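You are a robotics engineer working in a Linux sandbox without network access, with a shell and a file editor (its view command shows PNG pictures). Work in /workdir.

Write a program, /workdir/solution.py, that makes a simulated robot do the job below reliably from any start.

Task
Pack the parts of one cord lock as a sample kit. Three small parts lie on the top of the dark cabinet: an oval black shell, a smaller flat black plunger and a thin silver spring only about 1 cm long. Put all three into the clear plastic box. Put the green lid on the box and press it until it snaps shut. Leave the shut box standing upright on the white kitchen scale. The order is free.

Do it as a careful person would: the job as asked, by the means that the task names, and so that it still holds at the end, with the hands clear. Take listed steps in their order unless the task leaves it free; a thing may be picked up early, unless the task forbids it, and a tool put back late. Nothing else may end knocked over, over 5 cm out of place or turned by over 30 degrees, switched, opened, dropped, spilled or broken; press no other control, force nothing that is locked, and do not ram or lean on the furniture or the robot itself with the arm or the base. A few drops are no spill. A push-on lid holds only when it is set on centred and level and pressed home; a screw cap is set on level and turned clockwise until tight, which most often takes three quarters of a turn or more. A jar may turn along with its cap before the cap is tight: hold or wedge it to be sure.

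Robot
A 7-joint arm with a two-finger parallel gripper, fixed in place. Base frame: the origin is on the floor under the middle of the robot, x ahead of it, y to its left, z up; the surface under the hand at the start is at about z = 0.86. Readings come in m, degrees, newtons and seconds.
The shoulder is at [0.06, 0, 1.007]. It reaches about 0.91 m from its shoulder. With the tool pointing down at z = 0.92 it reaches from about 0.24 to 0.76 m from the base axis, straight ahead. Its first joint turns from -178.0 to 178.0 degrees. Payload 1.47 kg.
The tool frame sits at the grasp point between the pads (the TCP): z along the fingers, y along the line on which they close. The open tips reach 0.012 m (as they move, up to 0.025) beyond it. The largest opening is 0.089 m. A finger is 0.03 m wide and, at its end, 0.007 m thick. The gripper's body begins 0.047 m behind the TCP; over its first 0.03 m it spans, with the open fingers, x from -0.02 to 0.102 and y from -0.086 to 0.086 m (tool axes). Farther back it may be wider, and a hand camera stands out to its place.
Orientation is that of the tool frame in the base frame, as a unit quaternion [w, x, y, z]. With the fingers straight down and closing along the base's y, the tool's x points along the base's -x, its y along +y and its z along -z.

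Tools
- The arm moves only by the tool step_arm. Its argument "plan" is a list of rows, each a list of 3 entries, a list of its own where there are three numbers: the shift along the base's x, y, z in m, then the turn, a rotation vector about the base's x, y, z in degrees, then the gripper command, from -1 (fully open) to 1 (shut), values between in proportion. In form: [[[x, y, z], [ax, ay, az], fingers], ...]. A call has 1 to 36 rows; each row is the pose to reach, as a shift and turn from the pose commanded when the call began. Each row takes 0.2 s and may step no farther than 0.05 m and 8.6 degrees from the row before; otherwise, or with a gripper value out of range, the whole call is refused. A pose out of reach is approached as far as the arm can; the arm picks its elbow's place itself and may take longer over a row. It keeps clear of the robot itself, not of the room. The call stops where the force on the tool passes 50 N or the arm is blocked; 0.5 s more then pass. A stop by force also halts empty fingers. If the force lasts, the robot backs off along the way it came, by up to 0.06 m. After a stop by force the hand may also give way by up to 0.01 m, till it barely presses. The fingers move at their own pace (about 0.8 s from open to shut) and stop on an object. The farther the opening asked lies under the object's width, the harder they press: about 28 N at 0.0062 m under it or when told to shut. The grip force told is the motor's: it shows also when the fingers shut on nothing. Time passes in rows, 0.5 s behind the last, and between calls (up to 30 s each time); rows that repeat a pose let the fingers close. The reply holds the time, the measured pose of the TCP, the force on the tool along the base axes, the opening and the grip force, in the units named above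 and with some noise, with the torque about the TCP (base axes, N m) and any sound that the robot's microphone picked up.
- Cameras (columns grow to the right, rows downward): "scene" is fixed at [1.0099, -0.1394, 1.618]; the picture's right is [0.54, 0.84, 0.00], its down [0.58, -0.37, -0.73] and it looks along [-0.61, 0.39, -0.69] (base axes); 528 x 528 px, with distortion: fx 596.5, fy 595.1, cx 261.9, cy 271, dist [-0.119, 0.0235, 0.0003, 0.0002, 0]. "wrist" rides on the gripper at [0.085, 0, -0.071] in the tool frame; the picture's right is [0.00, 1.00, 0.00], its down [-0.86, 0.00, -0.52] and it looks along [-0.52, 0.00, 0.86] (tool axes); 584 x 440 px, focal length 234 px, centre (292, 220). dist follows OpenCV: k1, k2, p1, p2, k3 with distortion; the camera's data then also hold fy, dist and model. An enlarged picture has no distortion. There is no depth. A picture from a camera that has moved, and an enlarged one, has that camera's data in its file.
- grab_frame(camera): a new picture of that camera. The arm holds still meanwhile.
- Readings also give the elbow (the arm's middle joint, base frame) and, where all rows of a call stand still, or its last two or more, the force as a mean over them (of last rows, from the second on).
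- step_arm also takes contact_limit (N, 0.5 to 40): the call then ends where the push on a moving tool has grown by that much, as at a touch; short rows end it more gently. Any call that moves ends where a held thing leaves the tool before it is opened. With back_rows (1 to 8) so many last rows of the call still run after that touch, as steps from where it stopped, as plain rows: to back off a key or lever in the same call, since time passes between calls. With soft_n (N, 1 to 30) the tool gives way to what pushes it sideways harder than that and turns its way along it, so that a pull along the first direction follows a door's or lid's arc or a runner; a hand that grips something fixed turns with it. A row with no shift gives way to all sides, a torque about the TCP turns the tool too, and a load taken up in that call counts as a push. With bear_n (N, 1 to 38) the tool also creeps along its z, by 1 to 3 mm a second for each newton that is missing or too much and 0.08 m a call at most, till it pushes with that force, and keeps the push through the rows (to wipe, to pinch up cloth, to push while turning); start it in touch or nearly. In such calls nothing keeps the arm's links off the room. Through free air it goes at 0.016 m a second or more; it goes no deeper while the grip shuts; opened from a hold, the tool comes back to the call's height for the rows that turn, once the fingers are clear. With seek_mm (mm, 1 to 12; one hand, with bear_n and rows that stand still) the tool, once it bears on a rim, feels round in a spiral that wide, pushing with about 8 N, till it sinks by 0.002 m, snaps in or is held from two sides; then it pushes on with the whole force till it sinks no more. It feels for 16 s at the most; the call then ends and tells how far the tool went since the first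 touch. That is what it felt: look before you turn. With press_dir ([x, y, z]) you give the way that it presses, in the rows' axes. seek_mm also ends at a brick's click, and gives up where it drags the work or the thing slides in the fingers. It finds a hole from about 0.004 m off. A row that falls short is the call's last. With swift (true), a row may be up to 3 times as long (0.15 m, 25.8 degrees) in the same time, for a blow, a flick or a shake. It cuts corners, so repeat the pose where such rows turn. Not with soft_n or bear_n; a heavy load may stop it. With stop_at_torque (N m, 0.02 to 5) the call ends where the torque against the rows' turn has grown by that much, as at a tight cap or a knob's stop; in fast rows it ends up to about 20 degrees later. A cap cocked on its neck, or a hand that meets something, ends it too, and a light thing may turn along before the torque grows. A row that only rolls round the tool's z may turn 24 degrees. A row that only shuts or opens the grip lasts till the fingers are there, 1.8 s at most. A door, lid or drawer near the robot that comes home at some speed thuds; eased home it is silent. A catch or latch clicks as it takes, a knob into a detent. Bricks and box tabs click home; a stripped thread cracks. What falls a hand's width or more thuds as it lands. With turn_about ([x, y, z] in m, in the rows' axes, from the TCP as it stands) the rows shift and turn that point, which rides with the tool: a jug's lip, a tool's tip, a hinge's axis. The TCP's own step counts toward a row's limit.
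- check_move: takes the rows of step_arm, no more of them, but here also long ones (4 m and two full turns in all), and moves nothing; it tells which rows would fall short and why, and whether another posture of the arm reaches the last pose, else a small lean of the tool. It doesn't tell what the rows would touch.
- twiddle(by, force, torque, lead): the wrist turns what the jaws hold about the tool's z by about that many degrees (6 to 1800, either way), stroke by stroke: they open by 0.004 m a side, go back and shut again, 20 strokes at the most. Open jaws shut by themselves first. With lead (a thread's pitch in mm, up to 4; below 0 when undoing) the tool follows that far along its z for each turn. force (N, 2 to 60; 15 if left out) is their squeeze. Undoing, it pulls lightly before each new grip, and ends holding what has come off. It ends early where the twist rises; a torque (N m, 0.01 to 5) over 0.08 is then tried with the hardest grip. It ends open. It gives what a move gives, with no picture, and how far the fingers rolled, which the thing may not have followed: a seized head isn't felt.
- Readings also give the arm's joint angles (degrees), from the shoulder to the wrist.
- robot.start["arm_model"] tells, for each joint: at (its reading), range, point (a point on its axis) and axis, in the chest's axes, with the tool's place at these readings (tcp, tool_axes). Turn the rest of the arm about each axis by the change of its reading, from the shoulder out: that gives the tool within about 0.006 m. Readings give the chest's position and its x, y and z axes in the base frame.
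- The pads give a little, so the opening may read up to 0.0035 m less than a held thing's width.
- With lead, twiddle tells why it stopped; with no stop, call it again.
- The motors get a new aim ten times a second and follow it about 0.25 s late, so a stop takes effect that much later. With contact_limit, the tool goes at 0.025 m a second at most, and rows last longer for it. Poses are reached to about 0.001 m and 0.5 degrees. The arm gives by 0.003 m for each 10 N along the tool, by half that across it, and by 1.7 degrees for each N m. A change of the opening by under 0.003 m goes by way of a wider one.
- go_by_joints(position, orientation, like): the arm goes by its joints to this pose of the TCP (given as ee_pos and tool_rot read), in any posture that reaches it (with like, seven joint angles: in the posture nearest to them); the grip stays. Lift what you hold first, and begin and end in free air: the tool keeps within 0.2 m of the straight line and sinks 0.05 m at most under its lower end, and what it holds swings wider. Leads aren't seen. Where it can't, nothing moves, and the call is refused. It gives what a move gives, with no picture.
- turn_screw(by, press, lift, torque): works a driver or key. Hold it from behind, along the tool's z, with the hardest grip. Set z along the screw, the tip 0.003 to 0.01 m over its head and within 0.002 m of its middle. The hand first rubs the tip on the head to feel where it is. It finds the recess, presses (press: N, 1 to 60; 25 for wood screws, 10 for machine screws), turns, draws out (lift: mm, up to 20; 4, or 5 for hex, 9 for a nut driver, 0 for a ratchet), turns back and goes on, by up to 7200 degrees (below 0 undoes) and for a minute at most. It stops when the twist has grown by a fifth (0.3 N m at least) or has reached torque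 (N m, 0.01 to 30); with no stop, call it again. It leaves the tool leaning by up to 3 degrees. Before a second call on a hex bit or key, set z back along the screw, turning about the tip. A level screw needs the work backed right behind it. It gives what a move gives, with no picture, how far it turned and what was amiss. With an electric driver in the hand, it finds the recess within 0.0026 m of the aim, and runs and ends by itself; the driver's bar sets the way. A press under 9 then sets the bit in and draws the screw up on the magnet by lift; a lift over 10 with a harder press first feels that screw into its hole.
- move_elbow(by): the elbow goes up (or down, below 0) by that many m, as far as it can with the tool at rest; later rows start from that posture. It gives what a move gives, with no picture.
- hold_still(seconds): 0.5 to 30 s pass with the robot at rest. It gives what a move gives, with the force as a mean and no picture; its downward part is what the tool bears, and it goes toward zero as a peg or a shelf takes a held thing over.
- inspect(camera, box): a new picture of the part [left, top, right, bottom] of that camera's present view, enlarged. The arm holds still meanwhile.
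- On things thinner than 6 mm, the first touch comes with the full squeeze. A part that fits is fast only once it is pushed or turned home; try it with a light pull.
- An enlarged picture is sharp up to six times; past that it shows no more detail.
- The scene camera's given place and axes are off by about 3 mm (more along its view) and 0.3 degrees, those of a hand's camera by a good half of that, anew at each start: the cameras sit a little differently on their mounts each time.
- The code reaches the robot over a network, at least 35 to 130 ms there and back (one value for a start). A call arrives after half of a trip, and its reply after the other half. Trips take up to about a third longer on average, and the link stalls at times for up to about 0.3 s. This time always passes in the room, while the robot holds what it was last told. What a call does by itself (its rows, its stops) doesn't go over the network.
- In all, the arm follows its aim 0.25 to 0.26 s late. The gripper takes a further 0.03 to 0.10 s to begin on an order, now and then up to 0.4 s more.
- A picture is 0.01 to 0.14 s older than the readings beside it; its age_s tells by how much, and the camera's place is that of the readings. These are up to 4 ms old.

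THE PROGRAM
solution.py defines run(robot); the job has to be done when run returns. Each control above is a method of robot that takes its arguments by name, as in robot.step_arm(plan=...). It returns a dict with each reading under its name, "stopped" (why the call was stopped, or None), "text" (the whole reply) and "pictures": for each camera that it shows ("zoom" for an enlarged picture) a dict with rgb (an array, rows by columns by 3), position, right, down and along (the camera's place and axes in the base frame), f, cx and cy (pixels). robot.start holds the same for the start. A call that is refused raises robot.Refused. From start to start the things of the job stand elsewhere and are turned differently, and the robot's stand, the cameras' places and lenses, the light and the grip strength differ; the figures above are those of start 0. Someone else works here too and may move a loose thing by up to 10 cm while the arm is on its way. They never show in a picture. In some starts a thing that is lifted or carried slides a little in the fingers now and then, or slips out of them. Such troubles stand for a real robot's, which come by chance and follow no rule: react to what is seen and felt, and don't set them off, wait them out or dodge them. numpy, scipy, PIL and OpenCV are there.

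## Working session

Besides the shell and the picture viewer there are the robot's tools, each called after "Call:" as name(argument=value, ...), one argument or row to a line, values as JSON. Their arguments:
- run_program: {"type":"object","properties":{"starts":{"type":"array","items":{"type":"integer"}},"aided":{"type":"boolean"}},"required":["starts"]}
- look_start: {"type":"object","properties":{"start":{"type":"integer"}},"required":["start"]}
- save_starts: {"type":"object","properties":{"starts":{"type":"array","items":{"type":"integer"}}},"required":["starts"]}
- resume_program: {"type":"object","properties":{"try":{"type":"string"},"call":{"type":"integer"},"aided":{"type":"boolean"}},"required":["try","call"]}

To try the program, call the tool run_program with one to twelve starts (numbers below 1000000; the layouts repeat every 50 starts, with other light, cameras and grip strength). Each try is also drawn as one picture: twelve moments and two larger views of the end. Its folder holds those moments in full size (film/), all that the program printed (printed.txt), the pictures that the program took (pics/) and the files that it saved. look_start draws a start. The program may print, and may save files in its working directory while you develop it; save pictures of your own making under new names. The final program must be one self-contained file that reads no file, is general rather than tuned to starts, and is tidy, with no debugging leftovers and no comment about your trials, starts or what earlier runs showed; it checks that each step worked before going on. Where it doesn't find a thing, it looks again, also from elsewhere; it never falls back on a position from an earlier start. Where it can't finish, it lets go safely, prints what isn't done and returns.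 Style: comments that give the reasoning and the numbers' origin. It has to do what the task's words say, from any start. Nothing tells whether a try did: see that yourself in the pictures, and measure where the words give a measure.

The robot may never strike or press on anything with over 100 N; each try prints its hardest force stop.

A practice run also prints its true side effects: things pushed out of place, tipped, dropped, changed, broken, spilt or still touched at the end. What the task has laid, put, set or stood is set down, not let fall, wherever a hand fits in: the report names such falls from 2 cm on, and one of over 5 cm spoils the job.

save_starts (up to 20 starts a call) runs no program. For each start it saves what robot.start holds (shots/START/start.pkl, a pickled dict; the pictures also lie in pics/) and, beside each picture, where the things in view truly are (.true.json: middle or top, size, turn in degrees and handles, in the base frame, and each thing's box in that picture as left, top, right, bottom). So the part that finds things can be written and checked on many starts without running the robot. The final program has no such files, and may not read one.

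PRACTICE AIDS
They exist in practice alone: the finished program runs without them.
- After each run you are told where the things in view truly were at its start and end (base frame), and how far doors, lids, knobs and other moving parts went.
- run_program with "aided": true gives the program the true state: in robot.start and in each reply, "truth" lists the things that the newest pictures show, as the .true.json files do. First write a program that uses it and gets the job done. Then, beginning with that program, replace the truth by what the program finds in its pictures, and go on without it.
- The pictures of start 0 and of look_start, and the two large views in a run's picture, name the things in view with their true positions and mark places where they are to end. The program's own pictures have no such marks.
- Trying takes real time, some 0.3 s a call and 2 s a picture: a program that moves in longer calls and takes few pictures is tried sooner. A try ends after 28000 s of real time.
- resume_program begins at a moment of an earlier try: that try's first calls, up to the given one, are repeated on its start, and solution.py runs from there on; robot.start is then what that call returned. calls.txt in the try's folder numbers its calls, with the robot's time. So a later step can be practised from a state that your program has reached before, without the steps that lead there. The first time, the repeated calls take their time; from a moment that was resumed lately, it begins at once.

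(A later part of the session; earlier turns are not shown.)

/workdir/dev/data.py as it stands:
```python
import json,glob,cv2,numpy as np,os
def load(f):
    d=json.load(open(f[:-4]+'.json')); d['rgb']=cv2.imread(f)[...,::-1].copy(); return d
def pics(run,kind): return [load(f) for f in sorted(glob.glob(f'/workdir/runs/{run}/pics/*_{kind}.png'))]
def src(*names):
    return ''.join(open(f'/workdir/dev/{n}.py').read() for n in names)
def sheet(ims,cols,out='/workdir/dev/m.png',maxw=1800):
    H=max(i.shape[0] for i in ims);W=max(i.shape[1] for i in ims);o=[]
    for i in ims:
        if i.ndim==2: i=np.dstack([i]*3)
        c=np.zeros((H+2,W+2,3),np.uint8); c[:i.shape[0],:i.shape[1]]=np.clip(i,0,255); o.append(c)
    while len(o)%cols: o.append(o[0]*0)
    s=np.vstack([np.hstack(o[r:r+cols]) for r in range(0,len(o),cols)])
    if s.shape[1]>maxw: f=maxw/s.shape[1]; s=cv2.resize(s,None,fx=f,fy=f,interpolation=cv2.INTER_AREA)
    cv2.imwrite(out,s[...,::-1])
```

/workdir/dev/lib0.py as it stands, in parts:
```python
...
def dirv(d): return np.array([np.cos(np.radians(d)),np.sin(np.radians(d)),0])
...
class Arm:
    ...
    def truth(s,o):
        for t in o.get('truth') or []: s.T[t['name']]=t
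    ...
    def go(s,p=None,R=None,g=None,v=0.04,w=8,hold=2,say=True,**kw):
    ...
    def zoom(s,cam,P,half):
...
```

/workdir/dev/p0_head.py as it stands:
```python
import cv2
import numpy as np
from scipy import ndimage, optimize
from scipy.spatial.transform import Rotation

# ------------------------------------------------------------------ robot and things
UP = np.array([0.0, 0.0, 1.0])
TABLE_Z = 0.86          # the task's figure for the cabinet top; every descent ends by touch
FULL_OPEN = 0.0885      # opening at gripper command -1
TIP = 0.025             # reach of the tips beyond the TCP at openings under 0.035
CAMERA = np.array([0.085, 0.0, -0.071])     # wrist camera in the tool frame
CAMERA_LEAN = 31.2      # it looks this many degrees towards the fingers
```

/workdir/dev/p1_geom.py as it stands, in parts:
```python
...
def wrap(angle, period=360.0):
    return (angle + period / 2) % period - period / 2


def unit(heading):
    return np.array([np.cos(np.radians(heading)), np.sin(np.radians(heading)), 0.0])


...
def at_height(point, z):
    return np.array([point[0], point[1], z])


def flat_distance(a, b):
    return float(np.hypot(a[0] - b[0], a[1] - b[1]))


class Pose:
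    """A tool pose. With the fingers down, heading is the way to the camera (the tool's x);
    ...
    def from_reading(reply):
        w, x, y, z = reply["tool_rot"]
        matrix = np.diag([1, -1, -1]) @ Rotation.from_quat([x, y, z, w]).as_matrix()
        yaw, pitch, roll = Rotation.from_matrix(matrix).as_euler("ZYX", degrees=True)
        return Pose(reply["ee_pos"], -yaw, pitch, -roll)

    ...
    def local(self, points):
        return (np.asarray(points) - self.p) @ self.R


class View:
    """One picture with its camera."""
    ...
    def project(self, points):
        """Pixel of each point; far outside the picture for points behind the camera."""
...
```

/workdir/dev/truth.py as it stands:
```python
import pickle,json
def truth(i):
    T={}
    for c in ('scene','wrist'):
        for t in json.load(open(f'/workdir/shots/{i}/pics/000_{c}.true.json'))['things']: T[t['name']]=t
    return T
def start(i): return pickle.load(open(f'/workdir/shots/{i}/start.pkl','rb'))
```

View /workdir/start0/pics/000_scene.png

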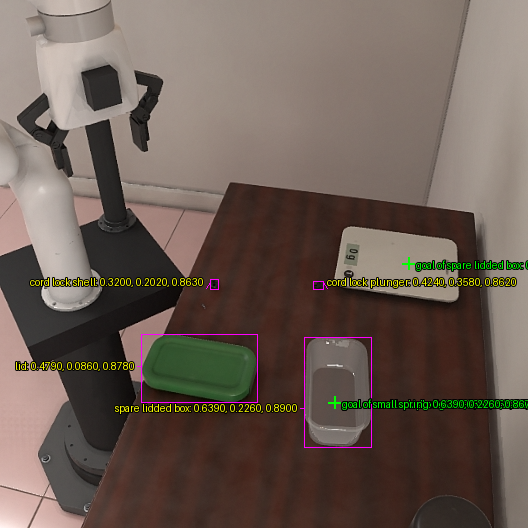

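```bash
cd /workdir/dev; cat > t_s.py <<'E'
from data import *
ims=[pics(f'010_start{i}','wrist')[-1]['rgb'] for i in (1,2,3,4,5,7,8,9,10,12,16,19)]
sheet(ims,4)
E
python t_s.py
```

```text
(no output)
```

View /workdir/dev/m.png

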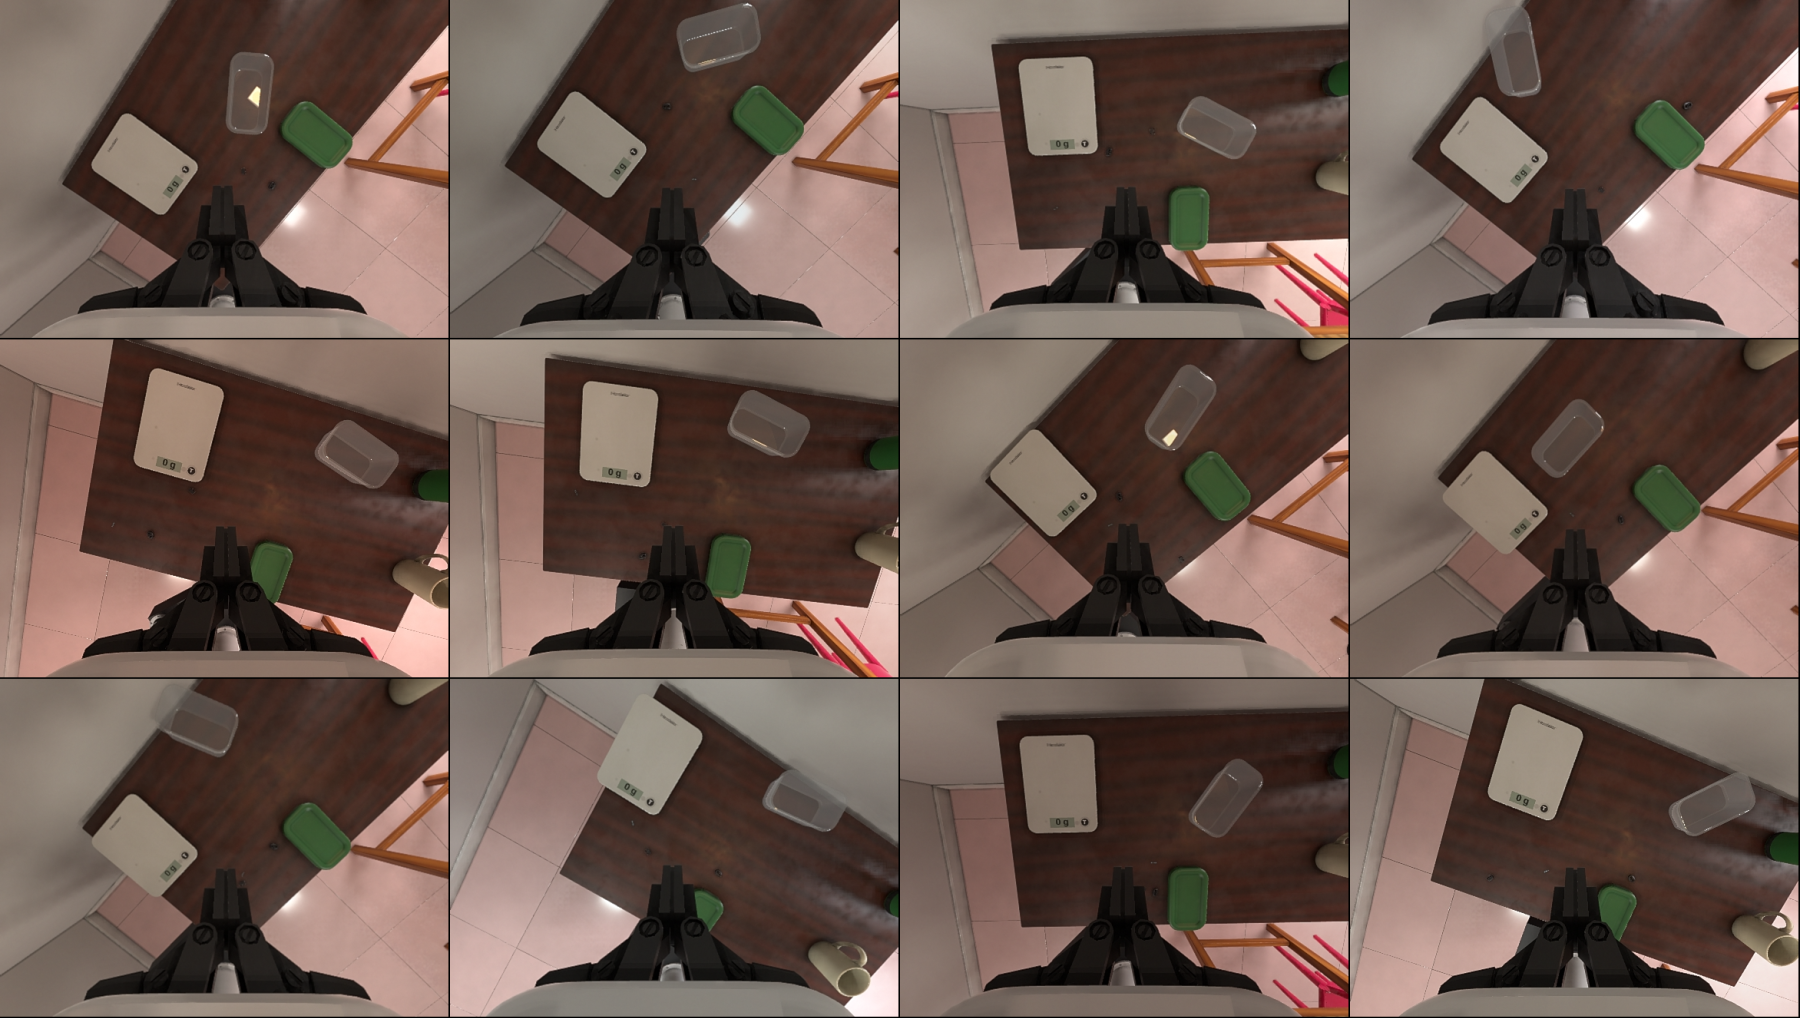

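```bash
cd /workdir; cat dev/e3.py; cat runs/007_start0/calls.txt | cut -c1-150; grep -n TRUE runs/007_start0/printed.txt
```

```text
def run(robot):
    a=Arm(robot); B=a.T['spare lidded box']; c=np.array(B['centre']); yaw=B['yaw']; u=dirv(yaw); v=dirv(yaw+90)
    S=a.T['kitchen scale pan']; sc=np.array(S['top']); sx=dirv(S['yaw']); sy=dirv(S['yaw']+90)
    P=c+v*0.042; th=yaw-180
    travel(a,[P[0],P[1],1.05],th,g=gcmd(0.035))
    a.zoom('wrist',c,0.12)
    a.go([P[0],P[1],0.925],v=0.02,hold=3)
    a.go(g=1,hold=4); a.show('spare lidded box'); a.zoom('scene',c,0.1); a.zoom('wrist',c,0.1)
    a.go(a.p+Z*0.04,v=0.01); a.show('spare lidded box')
    a.zoom('scene',c+Z*0.04,0.1)
    Q=sc-sy*0.02; P=Q-sy*0.042
    travel(a,[P[0],P[1],0.965],S['yaw'],v=0.025)
    a.go([P[0],P[1],0.93],v=0.001,contact_limit=2,hold=0); a.show('spare lidded box')
    a.go(g=gcmd(0.035),hold=3); a.go(a.p+Z*0.06,v=0.02); a.zoom('scene',Q,0.12); a.show('spare lidded box')
    L=a.T['lid']; c=np.array(L['centre']); yaw=L['yaw']; v=dirv(yaw+90)
    P=c-v*0.042
    travel(a,[P[0],P[1],1.0],yaw,g=gcmd(0.03)) if 0 else None
    P=c+v*0.042
    travel(a,[P[0],P[1],1.0],yaw+180-360,g=gcmd(0.03)) if 0 else None
    P=c-v*0.042
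    travel(a,[P[0],P[1],1.0],yaw,g=gcmd(0.03))
    a.go([P[0],P[1],0.92],v=0.02,hold=3)
    a.go([P[0],P[1],0.895],v=0.001,contact_limit=1.5,hold=0)
    a.go(a.p+Z*0.0005); a.go(g=1,hold=4)
    a.go([P[0],P[1],1.0],v=0.01); a.zoom('wrist',c+Z*0.1,0.1); a.show('lid')
    off=a.mR.T@(np.array(a.T['lid']['centre'])-a.mp); print('off',off)
    B=a.T['spare lidded box']; th=S['yaw']+wrap(2*(B['yaw']-S['yaw']))/2
    P=np.array(B['centre'])-ori(th)@off
    travel(a,[P[0],P[1],0.995],th,v=0.025,hold=4); a.show('lid','spare lidded box')
    a.zoom('scene',Q+Z*0.06,0.12); a.zoom('wrist',Q+Z*0.06,0.1)
    a.go([P[0],P[1],0.95],v=0.001,contact_limit=2,hold=0); a.show('lid','spare lidded box')
    a.zoom('scene',Q+Z*0.06,0.12)
    a.go(g=gcmd(0.03),hold=3); a.go(a.p+Z*0.02,v=0.01); a.show('lid','spare lidded box')
    c=np.array(a.T['lid']['centre'])
    a.go([c[0],c[1],a.p[2]],g=1,hold=4)
    a.go(a.p-Z*0.035,v=0.001,contact_limit=2,hold=0)
    for i in range(16):
        o=a.go(a.p-Z*0.001,v=0.001,hold=2); a.show('lid')
        if abs(o['wrist_force'][2])>42 or o['stopped']: break
    a.zoom('scene',Q+Z*0.06,0.12)
    a.go(a.p+Z*0.05,v=0.01); a.zoom('scene',Q+Z*0.06,0.12);  a.show('lid','spare lidded box')
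1 3.8 s step_arm
2 7.5 s step_arm
3 7.6 s inspect
4 10.1 s step_arm
5 12.1 s step_arm
6 12.1 s inspect
7 12.2 s inspect
8 14.2 s step_arm
9 14.2 s inspect
10 18.0 s step_arm
11 21.6 s step_arm
12 23.4 s step_arm
13 24.9 s step_arm
14 25.0 s inspect
15 28.4 s step_arm
16 30.3 s step_arm
17 33.8 s step_arm
18 35.0 s step_arm
19 36.9 s step_arm
20 39.9 s step_arm
21 39.9 s inspect
22 44.9 s step_arm
23 44.9 s inspect
24 45.0 s inspect
25 49.9 s step_arm
26 49.9 s inspect
27 51.5 s step_arm
28 53.0 s step_arm
29 54.8 s step_arm
30 61.5 s step_arm
31 62.9 s step_arm
32 64.2 s step_arm
33 65.6 s step_arm
34 67.0 s step_arm
35 68.3 s step_arm
36 69.7 s step_arm
37 71.0 s step_arm
38 72.4 s step_arm
39 73.8 s step_arm
40 75.1 s step_arm
41 76.5 s step_arm
42 77.8 s step_arm
43 79.2 s step_arm
44 80.6 s step_arm
45 81.9 s step_arm
46 83.3 s step_arm
47 83.3 s inspect
48 85.5 s step_arm
49 85.5 s inspect
5:   TRUE spare lidded box ([0.64, 0.226, 0.891], 142.0, 1, [0.86, 0.922])
7:   TRUE spare lidded box ([0.636, 0.224, 0.924], 142.0, 6, [0.889, 0.959])
10:   TRUE spare lidded box ([0.46, 0.507, 0.912], 135.0, 6, [0.877, 0.947])
13:   TRUE spare lidded box ([0.461, 0.507, 0.908], 135.0, 0, [0.878, 0.939])
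20:   TRUE lid ([0.478, 0.086, 0.97], 45.0, 0, [0.961, 0.978])
23:   TRUE lid ([0.462, 0.506, 0.966], -45.0, 0, [0.957, 0.974])
24:   TRUE spare lidded box ([0.461, 0.507, 0.908], 135.0, 0, [0.878, 0.939])
26:   TRUE lid ([0.461, 0.507, 0.946], -45.0, 1, [0.936, 0.955])
27:   TRUE spare lidded box ([0.461, 0.507, 0.908], 135.0, 0, [0.878, 0.939])
30:   TRUE lid ([0.461, 0.507, 0.939], -45.0, 0, [0.93, 0.947])
31:   TRUE spare lidded box ([0.461, 0.507, 0.908], 135.0, 0, [0.878, 0.939])
35:   TRUE lid ([0.461, 0.507, 0.939], -45.0, 0, [0.93, 0.947])
37:   TRUE lid ([0.461, 0.507, 0.939], -45.0, 0, [0.93, 0.947])
39:   TRUE lid ([0.461, 0.507, 0.939], -45.0, 0, [0.93, 0.947])
41:   TRUE lid ([0.461, 0.507, 0.939], -45.0, 0, [0.93, 0.947])
43:   TRUE lid ([0.461, 0.507, 0.939], -45.0, 0, [0.93, 0.947])
45:   TRUE lid ([0.461, 0.507, 0.939], -45.0, 0, [0.93, 0.947])
47:   TRUE lid ([0.461, 0.507, 0.939], -45.0, 0, [0.93, 0.947])
49:   TRUE lid ([0.461, 0.507, 0.939], -45.0, 0, [0.93, 0.947])
51:   TRUE lid ([0.461, 0.507, 0.939], -45.0, 0, [0.93, 0.947])
53:   TRUE lid ([0.461, 0.507, 0.939], -45.0, 0, [0.93, 0.947])
55:   TRUE lid ([0.461, 0.507, 0.938], -45.0, 0, [0.93, 0.947])
57:   TRUE lid ([0.461, 0.507, 0.938], -45.0, 0, [0.93, 0.947])
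59:   TRUE lid ([0.462, 0.507, 0.938], -45.0, 0, [0.93, 0.947])
61:   TRUE lid ([0.462, 0.508, 0.938], -45.0, 0, [0.93, 0.947])
63:   TRUE lid ([0.462, 0.508, 0.938], -45.0, 0, [0.93, 0.947])
65:   TRUE lid ([0.462, 0.508, 0.938], -45.0, 0, [0.93, 0.947])
67:   TRUE lid ([0.46, 0.507, 0.939], -45.0, 0, [0.93, 0.947])
68:   TRUE spare lidded box ([0.46, 0.507, 0.908], 135.0, 0, [0.878, 0.939])
```

```bash
cd /workdir; cat > dev/e5.py <<'E'
def run(robot):
    a=Arm(robot); a.g=1; a.zoom('scene',[0.46,0.5,0.95],0.12)
    u=a.R[:,0].copy(); v=a.R[:,1].copy(); u[2]=v[2]=0
    def rel():
        d=np.array(a.T['lid']['centre'])-a.T['spare lidded box']['centre']
        return f"du={d@u*1000:.1f} dv={d@v*1000:.1f} z={a.T['lid']['centre'][2]} tilt={a.T['lid']['tilt']} yaw={a.T['lid']['yaw']} box={a.T['spare lidded box']['centre']}"
    for du,dv in [(0,0),(0,2),(0,-2),(2,0),(-2,0),(0,4),(0,-4),(4,0),(-4,0)]:
        d=np.array(a.T['spare lidded box']['centre'])-a.T['lid']['centre']; d[2]=0
        P=a.p+d+(du*u+dv*v)/1000; P[2]=0.984
        a.go(P,say=False,hold=3); s=rel()
        o=a.go([P[0],P[1],0.96],v=0.001,contact_limit=2,hold=0,say=False)
        o2=a.go(a.p-Z*0.002,v=0.001,say=False,hold=3)
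        print((du,dv),s[:16],'touch',o['ee_pos'][2],'then',o2['ee_pos'][2],o2.get('mean force'),o2.get('heard'),rel())
        a.go([P[0],P[1],0.984],v=0.005,say=False)
E
cat dev/lib0.py dev/e5.py > solution.py
```

```text
(no output)
```

Call:
resume_program(
  try="007_start0",
  call=22,
  aided=true,
)

```text
start 0: the program ran to its end; ended at 114 s after 38 calls; force stops 0; side effects: box/cap is still touched; picture: runs/011_start0/film.png
truly, at the start (base frame, m): cord lock shell middle [0.32, 0.202, 0.863], turned 152.0 degrees; spare lidded box middle [0.639, 0.226, 0.89], turned 142.0 degrees; cord lock plunger middle [0.424, 0.358, 0.862], turned 102.0 degrees; kitchen scale pan top [0.478, 0.523, 0.878], turned -45.0 degrees; lid middle [0.479, 0.086, 0.878], turned 45.0 degrees
truly, at the end (base frame, m): cord lock shell middle [0.32, 0.202, 0.863], turned 152.0 degrees; spare lidded box middle [0.462, 0.506, 0.908], turned 135.0 degrees; cord lock plunger middle [0.424, 0.358, 0.862], turned 102.0 degrees; lid middle [0.461, 0.506, 0.955], turned -45.0 degrees; kitchen scale middle [0.465, 0.51, 0.869], turned -45.0 degrees; kitchen scale tare button middle [0.443, 0.411, 0.879], slid to -0.0 (shut 0.0, open 0.002)
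truly, parts that move: kitchen scale tare button slides from 0 (shut) to 2 (open) mm: -0 at the start, -0 to -0 on the way, -0 at the end; middle cabinet drawer slides from 0 (shut) to 320 (open) mm: 0 at the start, 0 to 0 on the way, 0 at the end; right cabinet drawer slides from 0 (shut) to 320 (open) mm: 0 at the start, 0 to 0 on the way, 0 at the end; left cabinet drawer slides from 0 (shut) to 320 (open) mm: 0 at the start, 0 to 0 on the way, 0 at the end
(0, 0) du=-0.7 dv=-0.7  touch 0.9775 then 0.977 [0.28, 0.12, 1.32] None du=-0.7 dv=0.7 z=0.946 tilt=0 yaw=-45.0 box=[0.461, 0.507, 0.908]
(0, 2) du=0.7 dv=2.1 z= touch 0.9775 then 0.9758 [-0.35, -0.5, 2.46] None du=0.0 dv=1.4 z=0.946 tilt=1 yaw=-45.0 box=[0.461, 0.507, 0.908]
(0, -2) du=0.7 dv=-2.1 z touch 0.9775 then 0.9773 [-0.65, -0.53, 3.45] None du=1.4 dv=-2.8 z=0.948 tilt=1 yaw=-45.0 box=[0.461, 0.507, 0.908]
(2, 0) du=1.4 dv=-0.0 z touch 0.9691 then 0.9686 [-1.0, -0.22, 2.94] None du=0.0 dv=0.0 z=0.939 tilt=1 yaw=-45.0 box=[0.462, 0.505, 0.909]
(-2, 0) du=-1.4 dv=0.0 z touch 0.969 then 0.9688 [-1.13, 0.0, 3.4] None du=0.0 dv=0.0 z=0.939 tilt=1 yaw=-45.0 box=[0.46, 0.507, 0.909]
(0, 4) du=0.0 dv=2.8 z= touch 0.9767 then 0.9758 [-0.22, -0.59, 2.47] None du=-0.7 dv=2.1 z=0.946 tilt=1 yaw=-45.0 box=[0.46, 0.506, 0.908]
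(0, -4) du=-0.0 dv=-2.8  touch 0.9777 then 0.9777 [-0.2, -0.71, 3.3] None du=-0.0 dv=-2.8 z=0.948 tilt=1 yaw=-45.0 box=[0.461, 0.507, 0.908]
(4, 0) du=0.7 dv=-0.7 z touch 0.9775 then 0.9771 [0.36, -0.94, 3.33] None du=0.0 dv=0.0 z=0.947 tilt=1 yaw=-45.0 box=[0.463, 0.505, 0.909]
(-4, 0) du=-1.4 dv=0.0 z touch 0.9692 then 0.9687 [-0.56, -0.34, 3.45] None du=0.7 dv=-0.7 z=0.939 tilt=1 yaw=-45.0 box=[0.46, 0.506, 0.909]
```

```bash
cd /workdir/dev; cat > t_s.py <<'E'
from data import *
z=pics('007_start0','zoom')
print(len(z))
sheet([z[i]['rgb'] for i in (0,2,5,7)],2)
E
python t_s.py
```

```text
11
```

View /workdir/dev/m.png

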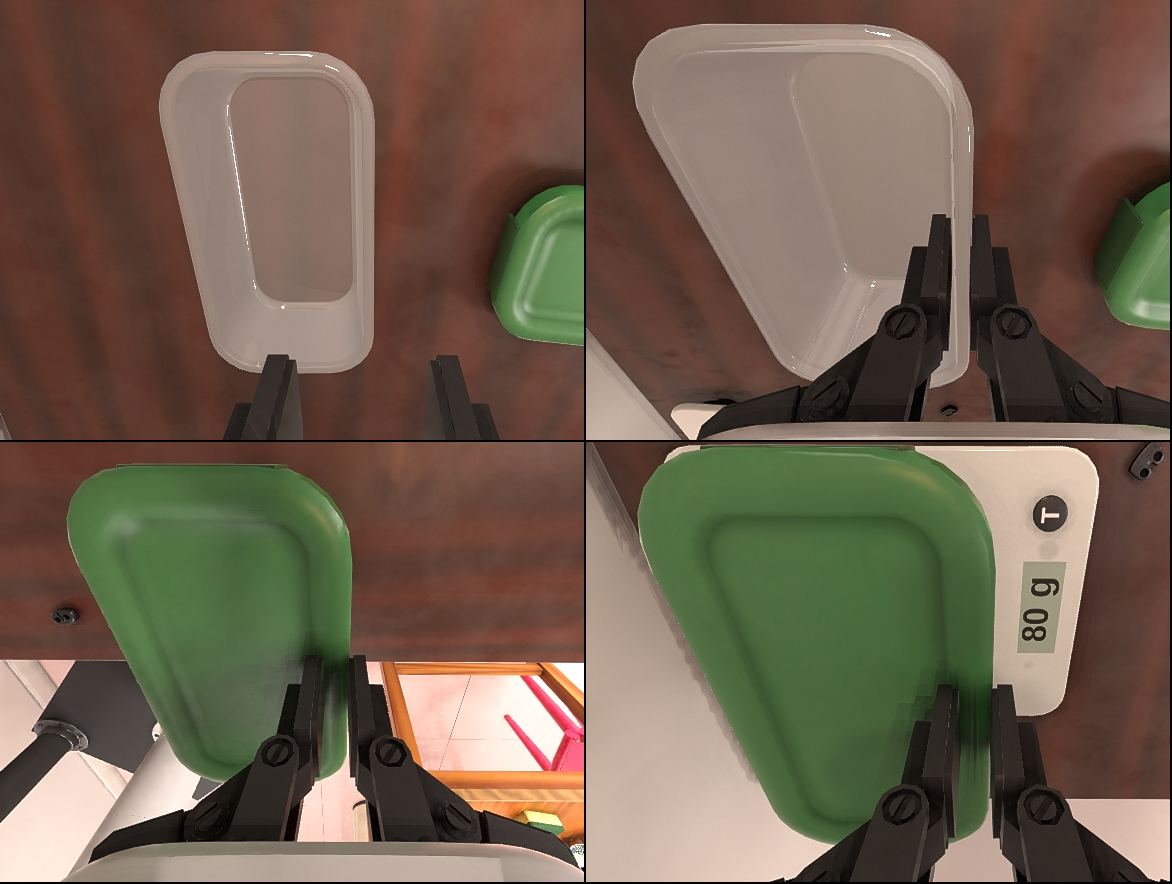

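```bash
cd /workdir; cat > dev/e6.py <<'E'
def run(robot):
    a=Arm(robot); a.zoom('scene',[0.46,0.5,0.93],0.12)
    c=np.array([0.461,0.507,0.939])
    for th,pitch,d,side in [(45,12,0.28,0),(-45,5,0.2,0.045),(45,40,0.3,-0.13)]:
        cam=c+Z*d+side*dirv(45)*(1 if pitch>30 else -1)
        P=Pose([0,0,0],th,pitch); p=cam-P.R@CAMERA
        a.go(a.p*[1,1,0]+Z*1.1,say=False); a.go(p,P.R,g=-1,hold=3); a.zoom('wrist',c,0.11)
E
cat dev/lib0.py dev/p0_head.py dev/p1_geom.py dev/e6.py > solution.py
```

```text
(no output)
```

Call:
resume_program(
  try="007_start0",
  call=14,
  aided=true,
)

```text
start 0: the program ran to its end; ended at 41 s after 11 calls; force stops 0; side effects: none; picture: runs/012_start0/film.png
truly, at the start (base frame, m): cord lock shell middle [0.32, 0.202, 0.863], turned 152.0 degrees; spare lidded box middle [0.639, 0.226, 0.89], turned 142.0 degrees; cord lock plunger middle [0.424, 0.358, 0.862], turned 102.0 degrees; kitchen scale pan top [0.478, 0.523, 0.878], turned -45.0 degrees; lid middle [0.479, 0.086, 0.878], turned 45.0 degrees
truly, at the end (base frame, m): cord lock shell middle [0.32, 0.202, 0.863], turned 152.0 degrees; spare lidded box middle [0.461, 0.507, 0.908], turned 135.0 degrees; cord lock plunger middle [0.424, 0.358, 0.862], turned 102.0 degrees; kitchen scale pan top [0.478, 0.523, 0.878], turned -45.0 degrees; kitchen scale tare button middle [0.443, 0.411, 0.879], slid to -0.0 (shut 0.0, open 0.002); kitchen scale middle [0.465, 0.51, 0.869], turned -45.0 degrees; lid middle [0.479, 0.086, 0.878], turned 45.0 degrees
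truly, parts that move: kitchen scale tare button slides from 0 (shut) to 2 (open) mm: -0 at the start, -0 to -0 on the way, -0 at the end; middle cabinet drawer slides from 0 (shut) to 320 (open) mm: 0 at the start, 0 to 0 on the way, 0 at the end; right cabinet drawer slides from 0 (shut) to 320 (open) mm: 0 at the start, 0 to 0 on the way, 0 at the end; left cabinet drawer slides from 0 (shut) to 320 (open) mm: 0 at the start, 0 to 0 on the way, 0 at the end
t=30.2 p=[0.4123 0.4575 1.1309] err=[-0.3475 -1.1475 -0.979 ] aerr=0.06 F=[0.5, 0.3, -0.6] T=[0.04, -0.01, 0.03] w=0.0886 gf=0.0 q=[97.8, 17.3, -55.6, 79.4, 14.5, 78.5, -1.4] stop= {'mean force': [0.14, -0.2, 0.08]}
t=35.0 p=[0.3736 0.5305 1.0586] err=[-0.0805 -0.1799 -2.2619] aerr=0.44 F=[1.1, -0.1, -0.1] T=[0.0, 0.0, -0.01] w=0.0886 gf=0.1 q=[90.5, 44.0, -59.6, 54.8, 32.2, 97.1, 89.2] stop= {'mean force': [-0.44, 0.29, -0.12]}
t=40.5 p=[0.3562 0.4002 1.1285] err=[ 0.8954 -1.1046 -1.4739] aerr=0.47 F=[0.0, 0.0, 0.1] T=[-0.01, 0.01, 0.0] w=0.0886 gf=0.1 q=[88.7, -26.3, -28.1, 128.4, -34.2, 39.9, 33.5] stop= {'mean force': [-0.05, -0.15, 0.15]}
```

```bash
cd /workdir/dev; cat > t_s.py <<'E'
from data import *
z=pics('012_start0','zoom')
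print(len(z))
sheet([i['rgb'] for i in z[-3:]],3)
E
python t_s.py
```

```text
5
```

View /workdir/dev/m.png

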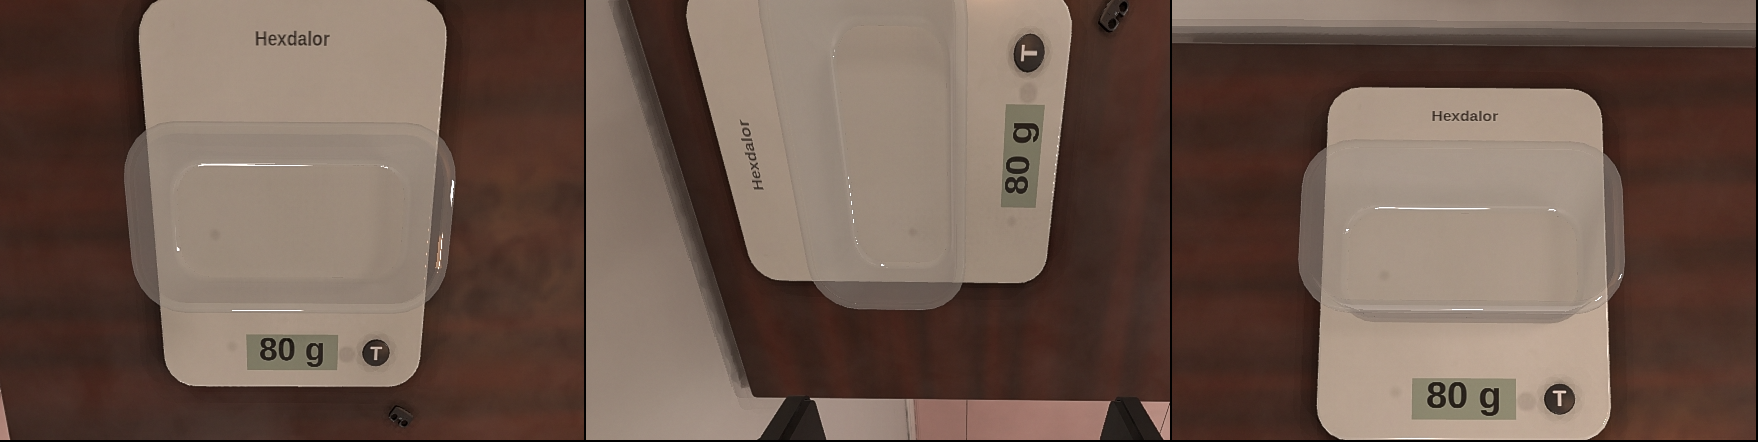

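```bash
cd /workdir/dev; cat > t_s.py <<'E'
from data import *
exec(src('p0_head','p1_geom'))
import json
ims=[]
for name in ('cord lock shell','cord lock plunger','small spring'):
  for i in (1,2,3,4,5,7,8,9,10,12,16,19):
    T=json.load(open(f'/workdir/runs/010_start{i}/truth.json')); best=None
    if name in T:
        c=np.array(T[name]['centre'])
        for p in pics(f'010_start{i}','zoom'):
            v=View(p); u,w=v.project(c); m=min(u,w,v.width-u,v.height-w)
            if best is None or m>best[0]: best=(m,v)
        s=np.arange(-36,37)*0.0005; X,Y=np.meshgrid(s,s); u,w=best[1].project(c+np.dstack([X,Y,0*X]))
        im=cv2.remap(best[1].rgb,u.astype('f4'),w.astype('f4'),1)
    else: im=np.zeros((73,73,3),np.uint8)
    ims.append(cv2.resize(np.clip(im*2.0,0,255),None,fx=2,fy=2,interpolation=cv2.INTER_NEAREST))
sheet(ims,12)
E
python t_s.py
```

```text
(no output)
```

View /workdir/dev/m.png

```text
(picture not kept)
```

```bash
cd /workdir/dev; cat runs 2>/dev/null; cat ../runs/010_start1/pics/004_zoom.json; echo; cat ../runs/010_start1/pics/002_wrist.json; echo; python - <<'E'
from truth import *
d=start(0); print({k:(v if k!='rgb' else v.shape) for k,v in d['pictures']['wrist'].items()}); print({k:(v if k!='rgb' else v.shape) for k,v in d['pictures']['scene'].items()})
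E
```

```text
{"position": [0.5565, 0.3718, 1.3198], "right": [0.6017, -0.7988, -0.0013], "down": [-0.7886, -0.5943, 0.1581], "along": [-0.1271, -0.094, -0.9874], "f": 854.6, "cx": 839.5, "cy": 803.0, "age_s": 0.033}
{"position": [0.5565, 0.3718, 1.3198], "right": [0.6017, -0.7988, -0.0013], "down": [-0.7886, -0.5943, 0.1582], "along": [-0.1271, -0.094, -0.9874], "f": 234.1, "cx": 292.0, "cy": 220.0, "age_s": 0.04}
{'position': array([0.3005, 0.0336, 1.3072]), 'right': array([1.4e-03, 1.0e+00, 5.0e-04]), 'down': array([ 0.8553, -0.0015,  0.5181]), 'along': array([ 5.181e-01, -3.000e-04, -8.553e-01]), 'f': 234.1, 'cx': 292.0, 'cy': 220.0, 'age_s': 0.04, 'rgb': (440, 584, 3)}
{'position': array([ 1.0099, -0.1394,  1.618 ]), 'right': array([0.5413, 0.8409, 0.    ]), 'down': array([ 0.5765, -0.3711, -0.728 ]), 'along': array([-0.6121,  0.394 , -0.6856]), 'f': 596.5, 'cx': 261.9, 'cy': 271.0, 'fy': 595.1, 'dist': array([-0.119 ,  0.0235,  0.0003,  0.0002,  0.    ]), 'model': 'radial', 'age_s': 0.102, 'rgb': (528, 528, 3)}
```

```bash
cd /workdir/dev; python - <<'E'
from truth import *
from data import *
exec(src('p0_head','p1_geom'))
np.set_printoptions(precision=4,suppress=True,linewidth=200)
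for i in range(0,40,3):
    d=start(i); P=Pose.from_reading(d); w=d['pictures']['wrist']; s=d['pictures']['scene']
    print(i,P.local(w['position']),w['along']@P.R,w['f'],w['rgb'].shape,w.get('dist'),'|',s['position'],s['f'],s['rgb'].shape, d['chest position'])
E
```

```text
0 [ 0.086  -0.0001 -0.0713] [-0.5181 -0.0003  0.8553] 234.1 (440, 584, 3) None | [ 1.0099 -0.1394  1.618 ] 596.5 (528, 528, 3) [0.0, 0.0, 1.007]
3 [ 0.0845 -0.0008 -0.0716] [-0.5175 -0.0005  0.8556] 234.1 (440, 584, 3) None | [0.1258 0.7063 1.7677] 507.0 (528, 528, 3) [-0.0001, -0.0, 1.0069]
6 [ 0.0859  0.0002 -0.0714] [-0.5163  0.0008  0.8564] 234.1 (440, 584, 3) None | [1.0812 0.385  1.2134] 574.6 (528, 528, 3) [-0.0, -0.0003, 1.007]
9 [ 0.0854  0.001  -0.0716] [-0.5169  0.001   0.856 ] 234.1 (440, 584, 3) None | [ 0.8345 -0.0606  1.5108] 536.9 (528, 528, 3) [-0.0001, 0.0001, 1.0071]
12 [ 0.0855  0.0012 -0.0716] [-0.5172 -0.0014  0.8559] 234.1 (440, 584, 3) None | [0.0164 0.8411 1.314 ] 473.2 (528, 528, 3) [-0.0002, -0.0001, 1.0071]
15 [ 0.0851  0.0006 -0.0717] [-0.5164  0.0019  0.8564] 234.1 (440, 584, 3) None | [1.1405 0.4306 1.5189] 545.9 (528, 528, 3) [0.0001, -0.0001, 1.0071]
18 [ 0.0845 -0.0002 -0.0712] [-0.518  -0.0003  0.8554] 234.1 (440, 584, 3) None | [ 0.8286 -0.1583  1.4597] 573.8 (528, 528, 3) [-0.0, -0.0001, 1.0067]
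21 [ 0.0844 -0.0006 -0.0713] [-0.5176 -0.      0.8556] 234.1 (440, 584, 3) None | [ 1.0266 -0.562   1.5033] 639.6 (528, 528, 3) [0.0001, -0.0001, 1.007]
24 [ 0.0841  0.0002 -0.0717] [-0.5163 -0.0009  0.8564] 234.1 (440, 584, 3) None | [0.5096 0.4001 1.8896] 573.3 (528, 528, 3) [-0.0001, 0.0, 1.0069]
27 [ 0.0847  0.0008 -0.0712] [-0.5174  0.0008  0.8557] 234.1 (440, 584, 3) None | [ 0.8604 -0.0213  1.5891] 580.5 (528, 528, 3) [0.0, -0.0001, 1.007]
30 [ 0.0839 -0.0006 -0.0717] [-0.518   0.0008  0.8554] 234.1 (440, 584, 3) None | [ 0.8767 -0.1567  1.3259] 530.2 (528, 528, 3) [0.0003, 0.0, 1.007]
33 [ 0.0853 -0.0008 -0.0712] [-0.5173  0.0002  0.8558] 234.1 (440, 584, 3) None | [1.0106 0.5856 1.4641] 569.5 (528, 528, 3) [-0.0, -0.0001, 1.0071]
36 [ 0.0855 -0.0001 -0.0717] [-0.5167  0.0013  0.8562] 234.1 (440, 584, 3) None | [ 0.3928 -0.6284  1.7788] 639.6 (528, 528, 3) [-0.0, 0.0001, 1.0071]
39 [ 0.0862  0.0002 -0.0714] [-0.5191  0.0001  0.8547] 234.1 (440, 584, 3) None | [-0.1435  0.5044  1.4869] 601.7 (528, 528, 3) [-0.0003, 0.0, 1.0069]
```

```bash
cd /workdir/dev; cat > p2_vision.py <<'E'


class Plan:
    """A square of a level plane, redrawn from a picture as if seen from straight above.
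    Columns run along the base's x, rows along its y."""

    def __init__(self, view, centre, half, step):
        self.view, self.centre, self.step = view, np.array(centre, float), step
        self.middle = int(half / step)
        rows, columns = np.mgrid[:2 * self.middle + 1, :2 * self.middle + 1]
        self.points = self.place(columns, rows)
        self.rgb, self.seen = view.sample(self.points, step)

    def place(self, column, row):
        offset = np.stack([column - self.middle, row - self.middle, np.zeros_like(row)], axis=-1)
        return self.centre + offset * self.step


class Frame:
    """Place and heading of a thing that lies level; its own x runs along its length."""

    def __init__(self, centre, heading):
        self.centre, self.heading = np.array(centre, float), heading
        self.along, self.across = unit(heading), unit(heading + 90)

    def world(self, x, y=0.0):
        return self.centre + np.multiply.outer(x, self.along) + np.multiply.outer(y, self.across)

    def local(self, points):
        offset = np.asarray(points) - self.centre
        return offset @ self.along, offset @ self.across

    def covers(self, points, half_length, half_width):
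        x, y = self.local(points)
        return (abs(x) < half_length) & (abs(y) < half_width)


# ------------------------------------------------------------------ seeing the large things
def tones(rgb):
    """Log colours: their differences do not depend on exposure or colour cast. The offset tames dark grain."""
    return np.log(rgb + 12.0)


def greenness(rgb):
    tone = tones(rgb)
    return tone[..., 1] - np.maximum(tone[..., 0], tone[..., 2])


def is_wood(rgb):
    """Dark and reddish. The pink floor is as red but far lighter; walls and the hand are grey."""
    red, green, blue = np.moveaxis(rgb, -1, 0)
    return (red > 1.22 * green) & (red > 1.3 * blue) & (red > 22) & (red + green + blue < 250)


class Outline:
    """The top edge of a thing: a rounded rectangle, as points with outward normals (complex numbers)."""

    def __init__(self, name, length, width, corner, green=None):
        self.name, self.length, self.width, self.green = name, length, width, green
        a, b = length / 2 - corner, width / 2 - corner
        hubs = [complex(a, b), complex(-a, b), complex(-a, -b), complex(a, -b)]
        points, normals = [], []
        for k, hub in enumerate(hubs):
            arc = np.exp(0.5j * np.pi * (k + np.linspace(0, 1, 8)))
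            side = np.linspace(hub, hubs[(k + 1) % 4], int(abs(hub - hubs[(k + 1) % 4]) / 0.004))[1:-1]
            points += [*(hub + corner * arc), *(side + corner * arc[-1])]
            normals += [*arc, *np.full(len(side), arc[-1])]
        self.points, self.normals = np.array(points), np.array(normals)

    def match(self, view, around, half, allowed=None):
        """Best place in a square of the plane through `around`, and the share of the outline that has
        an edge along it there. Edges count by direction alone, since the clear box is lighter than
        the wood but darker than the scale."""
        plan = Plan(view, around, half + self.length / 2, 0.0025)
        tone = cv2.GaussianBlur(tones(plan.rgb), (0, 0), 1.0)
        slope = np.gradient(tone, axis=1) + 1j * np.gradient(tone, axis=0)
        # Squaring drops the slope's sign; 0.025 a cell is steeper than wood grain, flatter than the box.
        field = (slope ** 2).sum(-1) / ((abs(slope) ** 2).sum(-1) + 0.025 ** 2)
        field *= ndimage.binary_erosion(plan.seen, iterations=3)
        wanted = plan.seen if allowed is None else plan.seen & allowed(plan.points)
        if self.green is not None:
            wanted = wanted & ((cv2.blur(greenness(plan.rgb), (20, 20)) > 0.1) == self.green)
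        radius = int(abs(self.points).max() / plan.step) + 1
        best = 0.0, None
        for heading in range(0, 180, 3):
            turn = np.exp(1j * np.radians(heading))
            cells = np.round(self.points * turn / plan.step + radius * (1 + 1j))
            kernel = np.zeros((2 * radius + 1,) * 2, complex)
            kernel[cells.imag.astype(int), cells.real.astype(int)] = (self.normals * turn) ** 2 / len(cells)
            score = wanted * sum(cv2.filter2D(part(field).astype("f4"), -1, part(kernel).astype("f4"),
                                              borderType=cv2.BORDER_CONSTANT) for part in (np.real, np.imag))
            row, column = np.unravel_index(score.argmax(), score.shape)
            if score[row, column] > best[0]:
                best = float(score[row, column]), Frame(plan.place(column, row), heading)
        return best

    def refine(self, view, frame):
        """Fit the outline to the outermost sharp edge near it. Its apparent size gives its height.
        Returns the share of points that fit within 1 mm, and the better frame."""
        points, normals = self.points, self.normals
        model = np.column_stack([normals.real, normals.imag, (normals / points).imag * abs(points) ** 2,
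                                 (normals * points.conj()).real])       # shift x, shift y, turn, growth
        share = 0.0
        for window in (0.006, 0.004, 0.002):
            offsets = np.arange(window, -window, -0.0002)
            strip = points[:, None, None] + normals[:, None, None] * (
                offsets[:, None] + 1j * np.linspace(-0.0015, 0.0015, 5))
            rgb, seen = view.sample(frame.world(strip.real, strip.imag))
            rgb = rgb.mean(axis=2)
            profile = np.clip(greenness(rgb), 0, 0.25)[..., None] if self.green else tones(rgb)
            slope = np.linalg.norm(ndimage.gaussian_filter1d(profile, 2.5, axis=1, order=1), axis=-1) / 0.2
            peaks = (slope == ndimage.maximum_filter1d(slope, 7, axis=1)) & (slope > 0.04)    # per mm
            peaks[:, [0, -1]] = False
            found = peaks.any(axis=1) & seen.all(axis=(1, 2))
            if found.mean() < 0.25:
                return 0.0, frame
            edge = offsets[peaks.argmax(axis=1)][found]
            fit = optimize.least_squares(lambda q: model[found] @ q - edge, np.zeros(4), x_scale="jac",
                                         loss="cauchy", f_scale=0.0005)
            share = np.sum(abs(fit.fun) < 0.001) / len(points)
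            centre = view.position + (frame.world(*fit.x[:2]) - view.position) / (1 + fit.x[3])
            frame = Frame(centre, frame.heading + np.degrees(fit.x[2]))
        return share, frame


BOX = Outline("box", 0.162, 0.090, 0.025, green=False)
LID = Outline("lid", 0.170, 0.098, 0.029, green=True)
SCALE = Outline("scale", 0.220, 0.170, 0.018)
E
python - <<'E'
s=open('p1_geom.py').read()
if 'def sample' not in s:
    s+='''
    def sample(self, points, step=0.0):
        """Colours at the points, smoothed for a grid of that step, and which points are in the picture."""
        u, v = self.project(points)
        rgb = self.rgb.astype("f4")
        pixels = step * self.f / np.linalg.norm(points.reshape(-1, 3).mean(axis=0) - self.position)
        if pixels > 1.2:
            rgb = cv2.GaussianBlur(rgb, (0, 0), 0.4 * pixels)
        flat = [np.clip(c, -9, 9999).reshape(len(c), -1).astype("f4") for c in (u, v)]
        colours = cv2.remap(rgb, *flat, cv2.INTER_LINEAR, borderMode=cv2.BORDER_REPLICATE)
        return colours.reshape(points.shape), (u > 0) & (u < self.width - 1) & (v > 0) & (v < self.height - 1)
'''
    open('p1_geom.py','w').write(s)
E
cat > t_out.py <<'E'
from data import *
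import time
exec(src('p0_head','p1_geom','p2_vision'))
for i in (1,2,3,4,5,7,8,9,10,12,16,19):
    T=json.load(open(f'/workdir/runs/010_start{i}/truth.json'))
    v=View(pics(f'010_start{i}','wrist')[-1]); out=f'{i:2d} '; t0=time.time()
    for O,n,z,dy in ((BOX,'spare lidded box',0.92,0),(LID,'lid',0.884,0),(SCALE,'kitchen scale',0.878,90)):
        c=at_height(T[n]['centre'],z); s,f=O.match(v,at_height(v.position,z),0.5)
        s2,f2=O.match(v,at_height(v.position,z),0.5,lambda P:np.linalg.norm(P-c,axis=-1)>0.05)
        q,g=O.refine(v,f)
        out+=f"| {O.name} {s:.2f}/{s2:.2f} {flat_distance(f.centre,c)*1000:4.1f} q{q:.2f} {flat_distance(g.centre,c)*1000:4.1f} dz{(g.centre[2]-z)*1000:5.1f} a{wrap(g.heading-T[n]['yaw']-dy,180):5.1f} "
    print(out,f'{time.time()-t0:.1f}')
E
python t_out.py
```

```text
 1 | box 0.98/0.85  1.8 q1.00  2.9 dz  3.8 a  0.4 | lid 0.95/0.42  4.3 q0.74  8.0 dz 12.8 a  0.2 | scale 0.99/0.59  1.9 q0.93  7.2 dz 16.8 a  0.1  13.1
 2 | box 0.90/0.71  4.4 q0.88  3.7 dz 12.8 a  0.3 | lid 0.95/0.36  5.3 q0.64  5.2 dz  2.4 a  0.1 | scale 0.99/0.57  6.5 q0.70  7.3 dz 20.5 a -0.0  11.8
 3 | box 0.98/0.61  0.9 q0.89  4.0 dz  6.0 a  0.2 | lid 0.93/0.37  1.2 q0.85  5.5 dz  6.7 a  0.5 | scale 1.00/0.65  1.6 q0.82  9.5 dz 22.3 a -0.0  12.3
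 4 | box 0.69/0.68  1.9 q0.68  9.3 dz 12.5 a  0.3 | lid 0.94/0.36  1.7 q0.62  1.8 dz  2.8 a -0.1 | scale 0.99/0.78  2.2 q0.94  5.6 dz 18.4 a -0.2  12.6
 5 | box 0.92/0.70  4.8 q0.66 26.2 dz 31.9 a  0.3 | lid 0.70/0.45  3.1 q0.58  9.2 dz 10.4 a -0.1 | scale 1.00/0.54  2.1 q0.90  4.7 dz 18.6 a -0.0  12.2
 7 | box 0.95/0.64  2.1 q0.82  9.7 dz 13.7 a  1.6 | lid 0.91/0.39  4.0 q0.71 17.0 dz 15.5 a  0.3 | scale 0.99/0.57  2.8 q0.80  3.7 dz 16.8 a  0.1  11.8
 8 | box 0.97/0.62  2.7 q0.94  2.0 dz  2.0 a -0.1 | lid 0.97/0.47  4.2 q0.92  4.0 dz  3.4 a  0.6 | scale 0.98/0.56  4.2 q0.74 12.8 dz 18.2 a -0.0  11.4
 9 | box 0.98/0.65  2.5 q1.00  0.9 dz  4.4 a -0.2 | lid 0.94/0.40  1.5 q0.91  4.9 dz  2.0 a  0.3 | scale 0.97/0.68  1.5 q0.76  7.3 dz 12.0 a  0.0  11.1
10 | box 0.73/0.66  2.7 q0.76  4.3 dz  7.0 a  0.3 | lid 0.94/0.41  1.6 q0.86  3.6 dz  5.8 a  0.5 | scale 0.96/0.68  3.1 q0.86  9.9 dz 15.0 a  0.0  10.8
12 | box 0.73/0.60  9.7 q0.56 32.2 dz 28.7 a -9.8 | lid 0.50/0.50 57.4 q0.00 57.4 dz  0.0 a-66.0 | scale 0.92/0.58  2.0 q0.85  5.1 dz  8.7 a  0.2  10.8
16 | box 0.96/0.61  2.1 q0.93  4.4 dz  4.9 a -0.6 | lid 0.93/0.41  2.9 q0.86  7.1 dz  5.2 a -0.1 | scale 1.00/0.68  1.3 q0.71  4.4 dz 14.3 a -0.1  11.2
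19 | box 0.81/0.61  3.0 q0.72  7.6 dz  9.1 a -1.4 | lid 0.62/0.43 14.7 q0.48 13.4 dz 19.0 a  0.0 | scale 0.99/0.65  0.4 q0.82  7.0 dz 17.7 a -0.1  11.0
```

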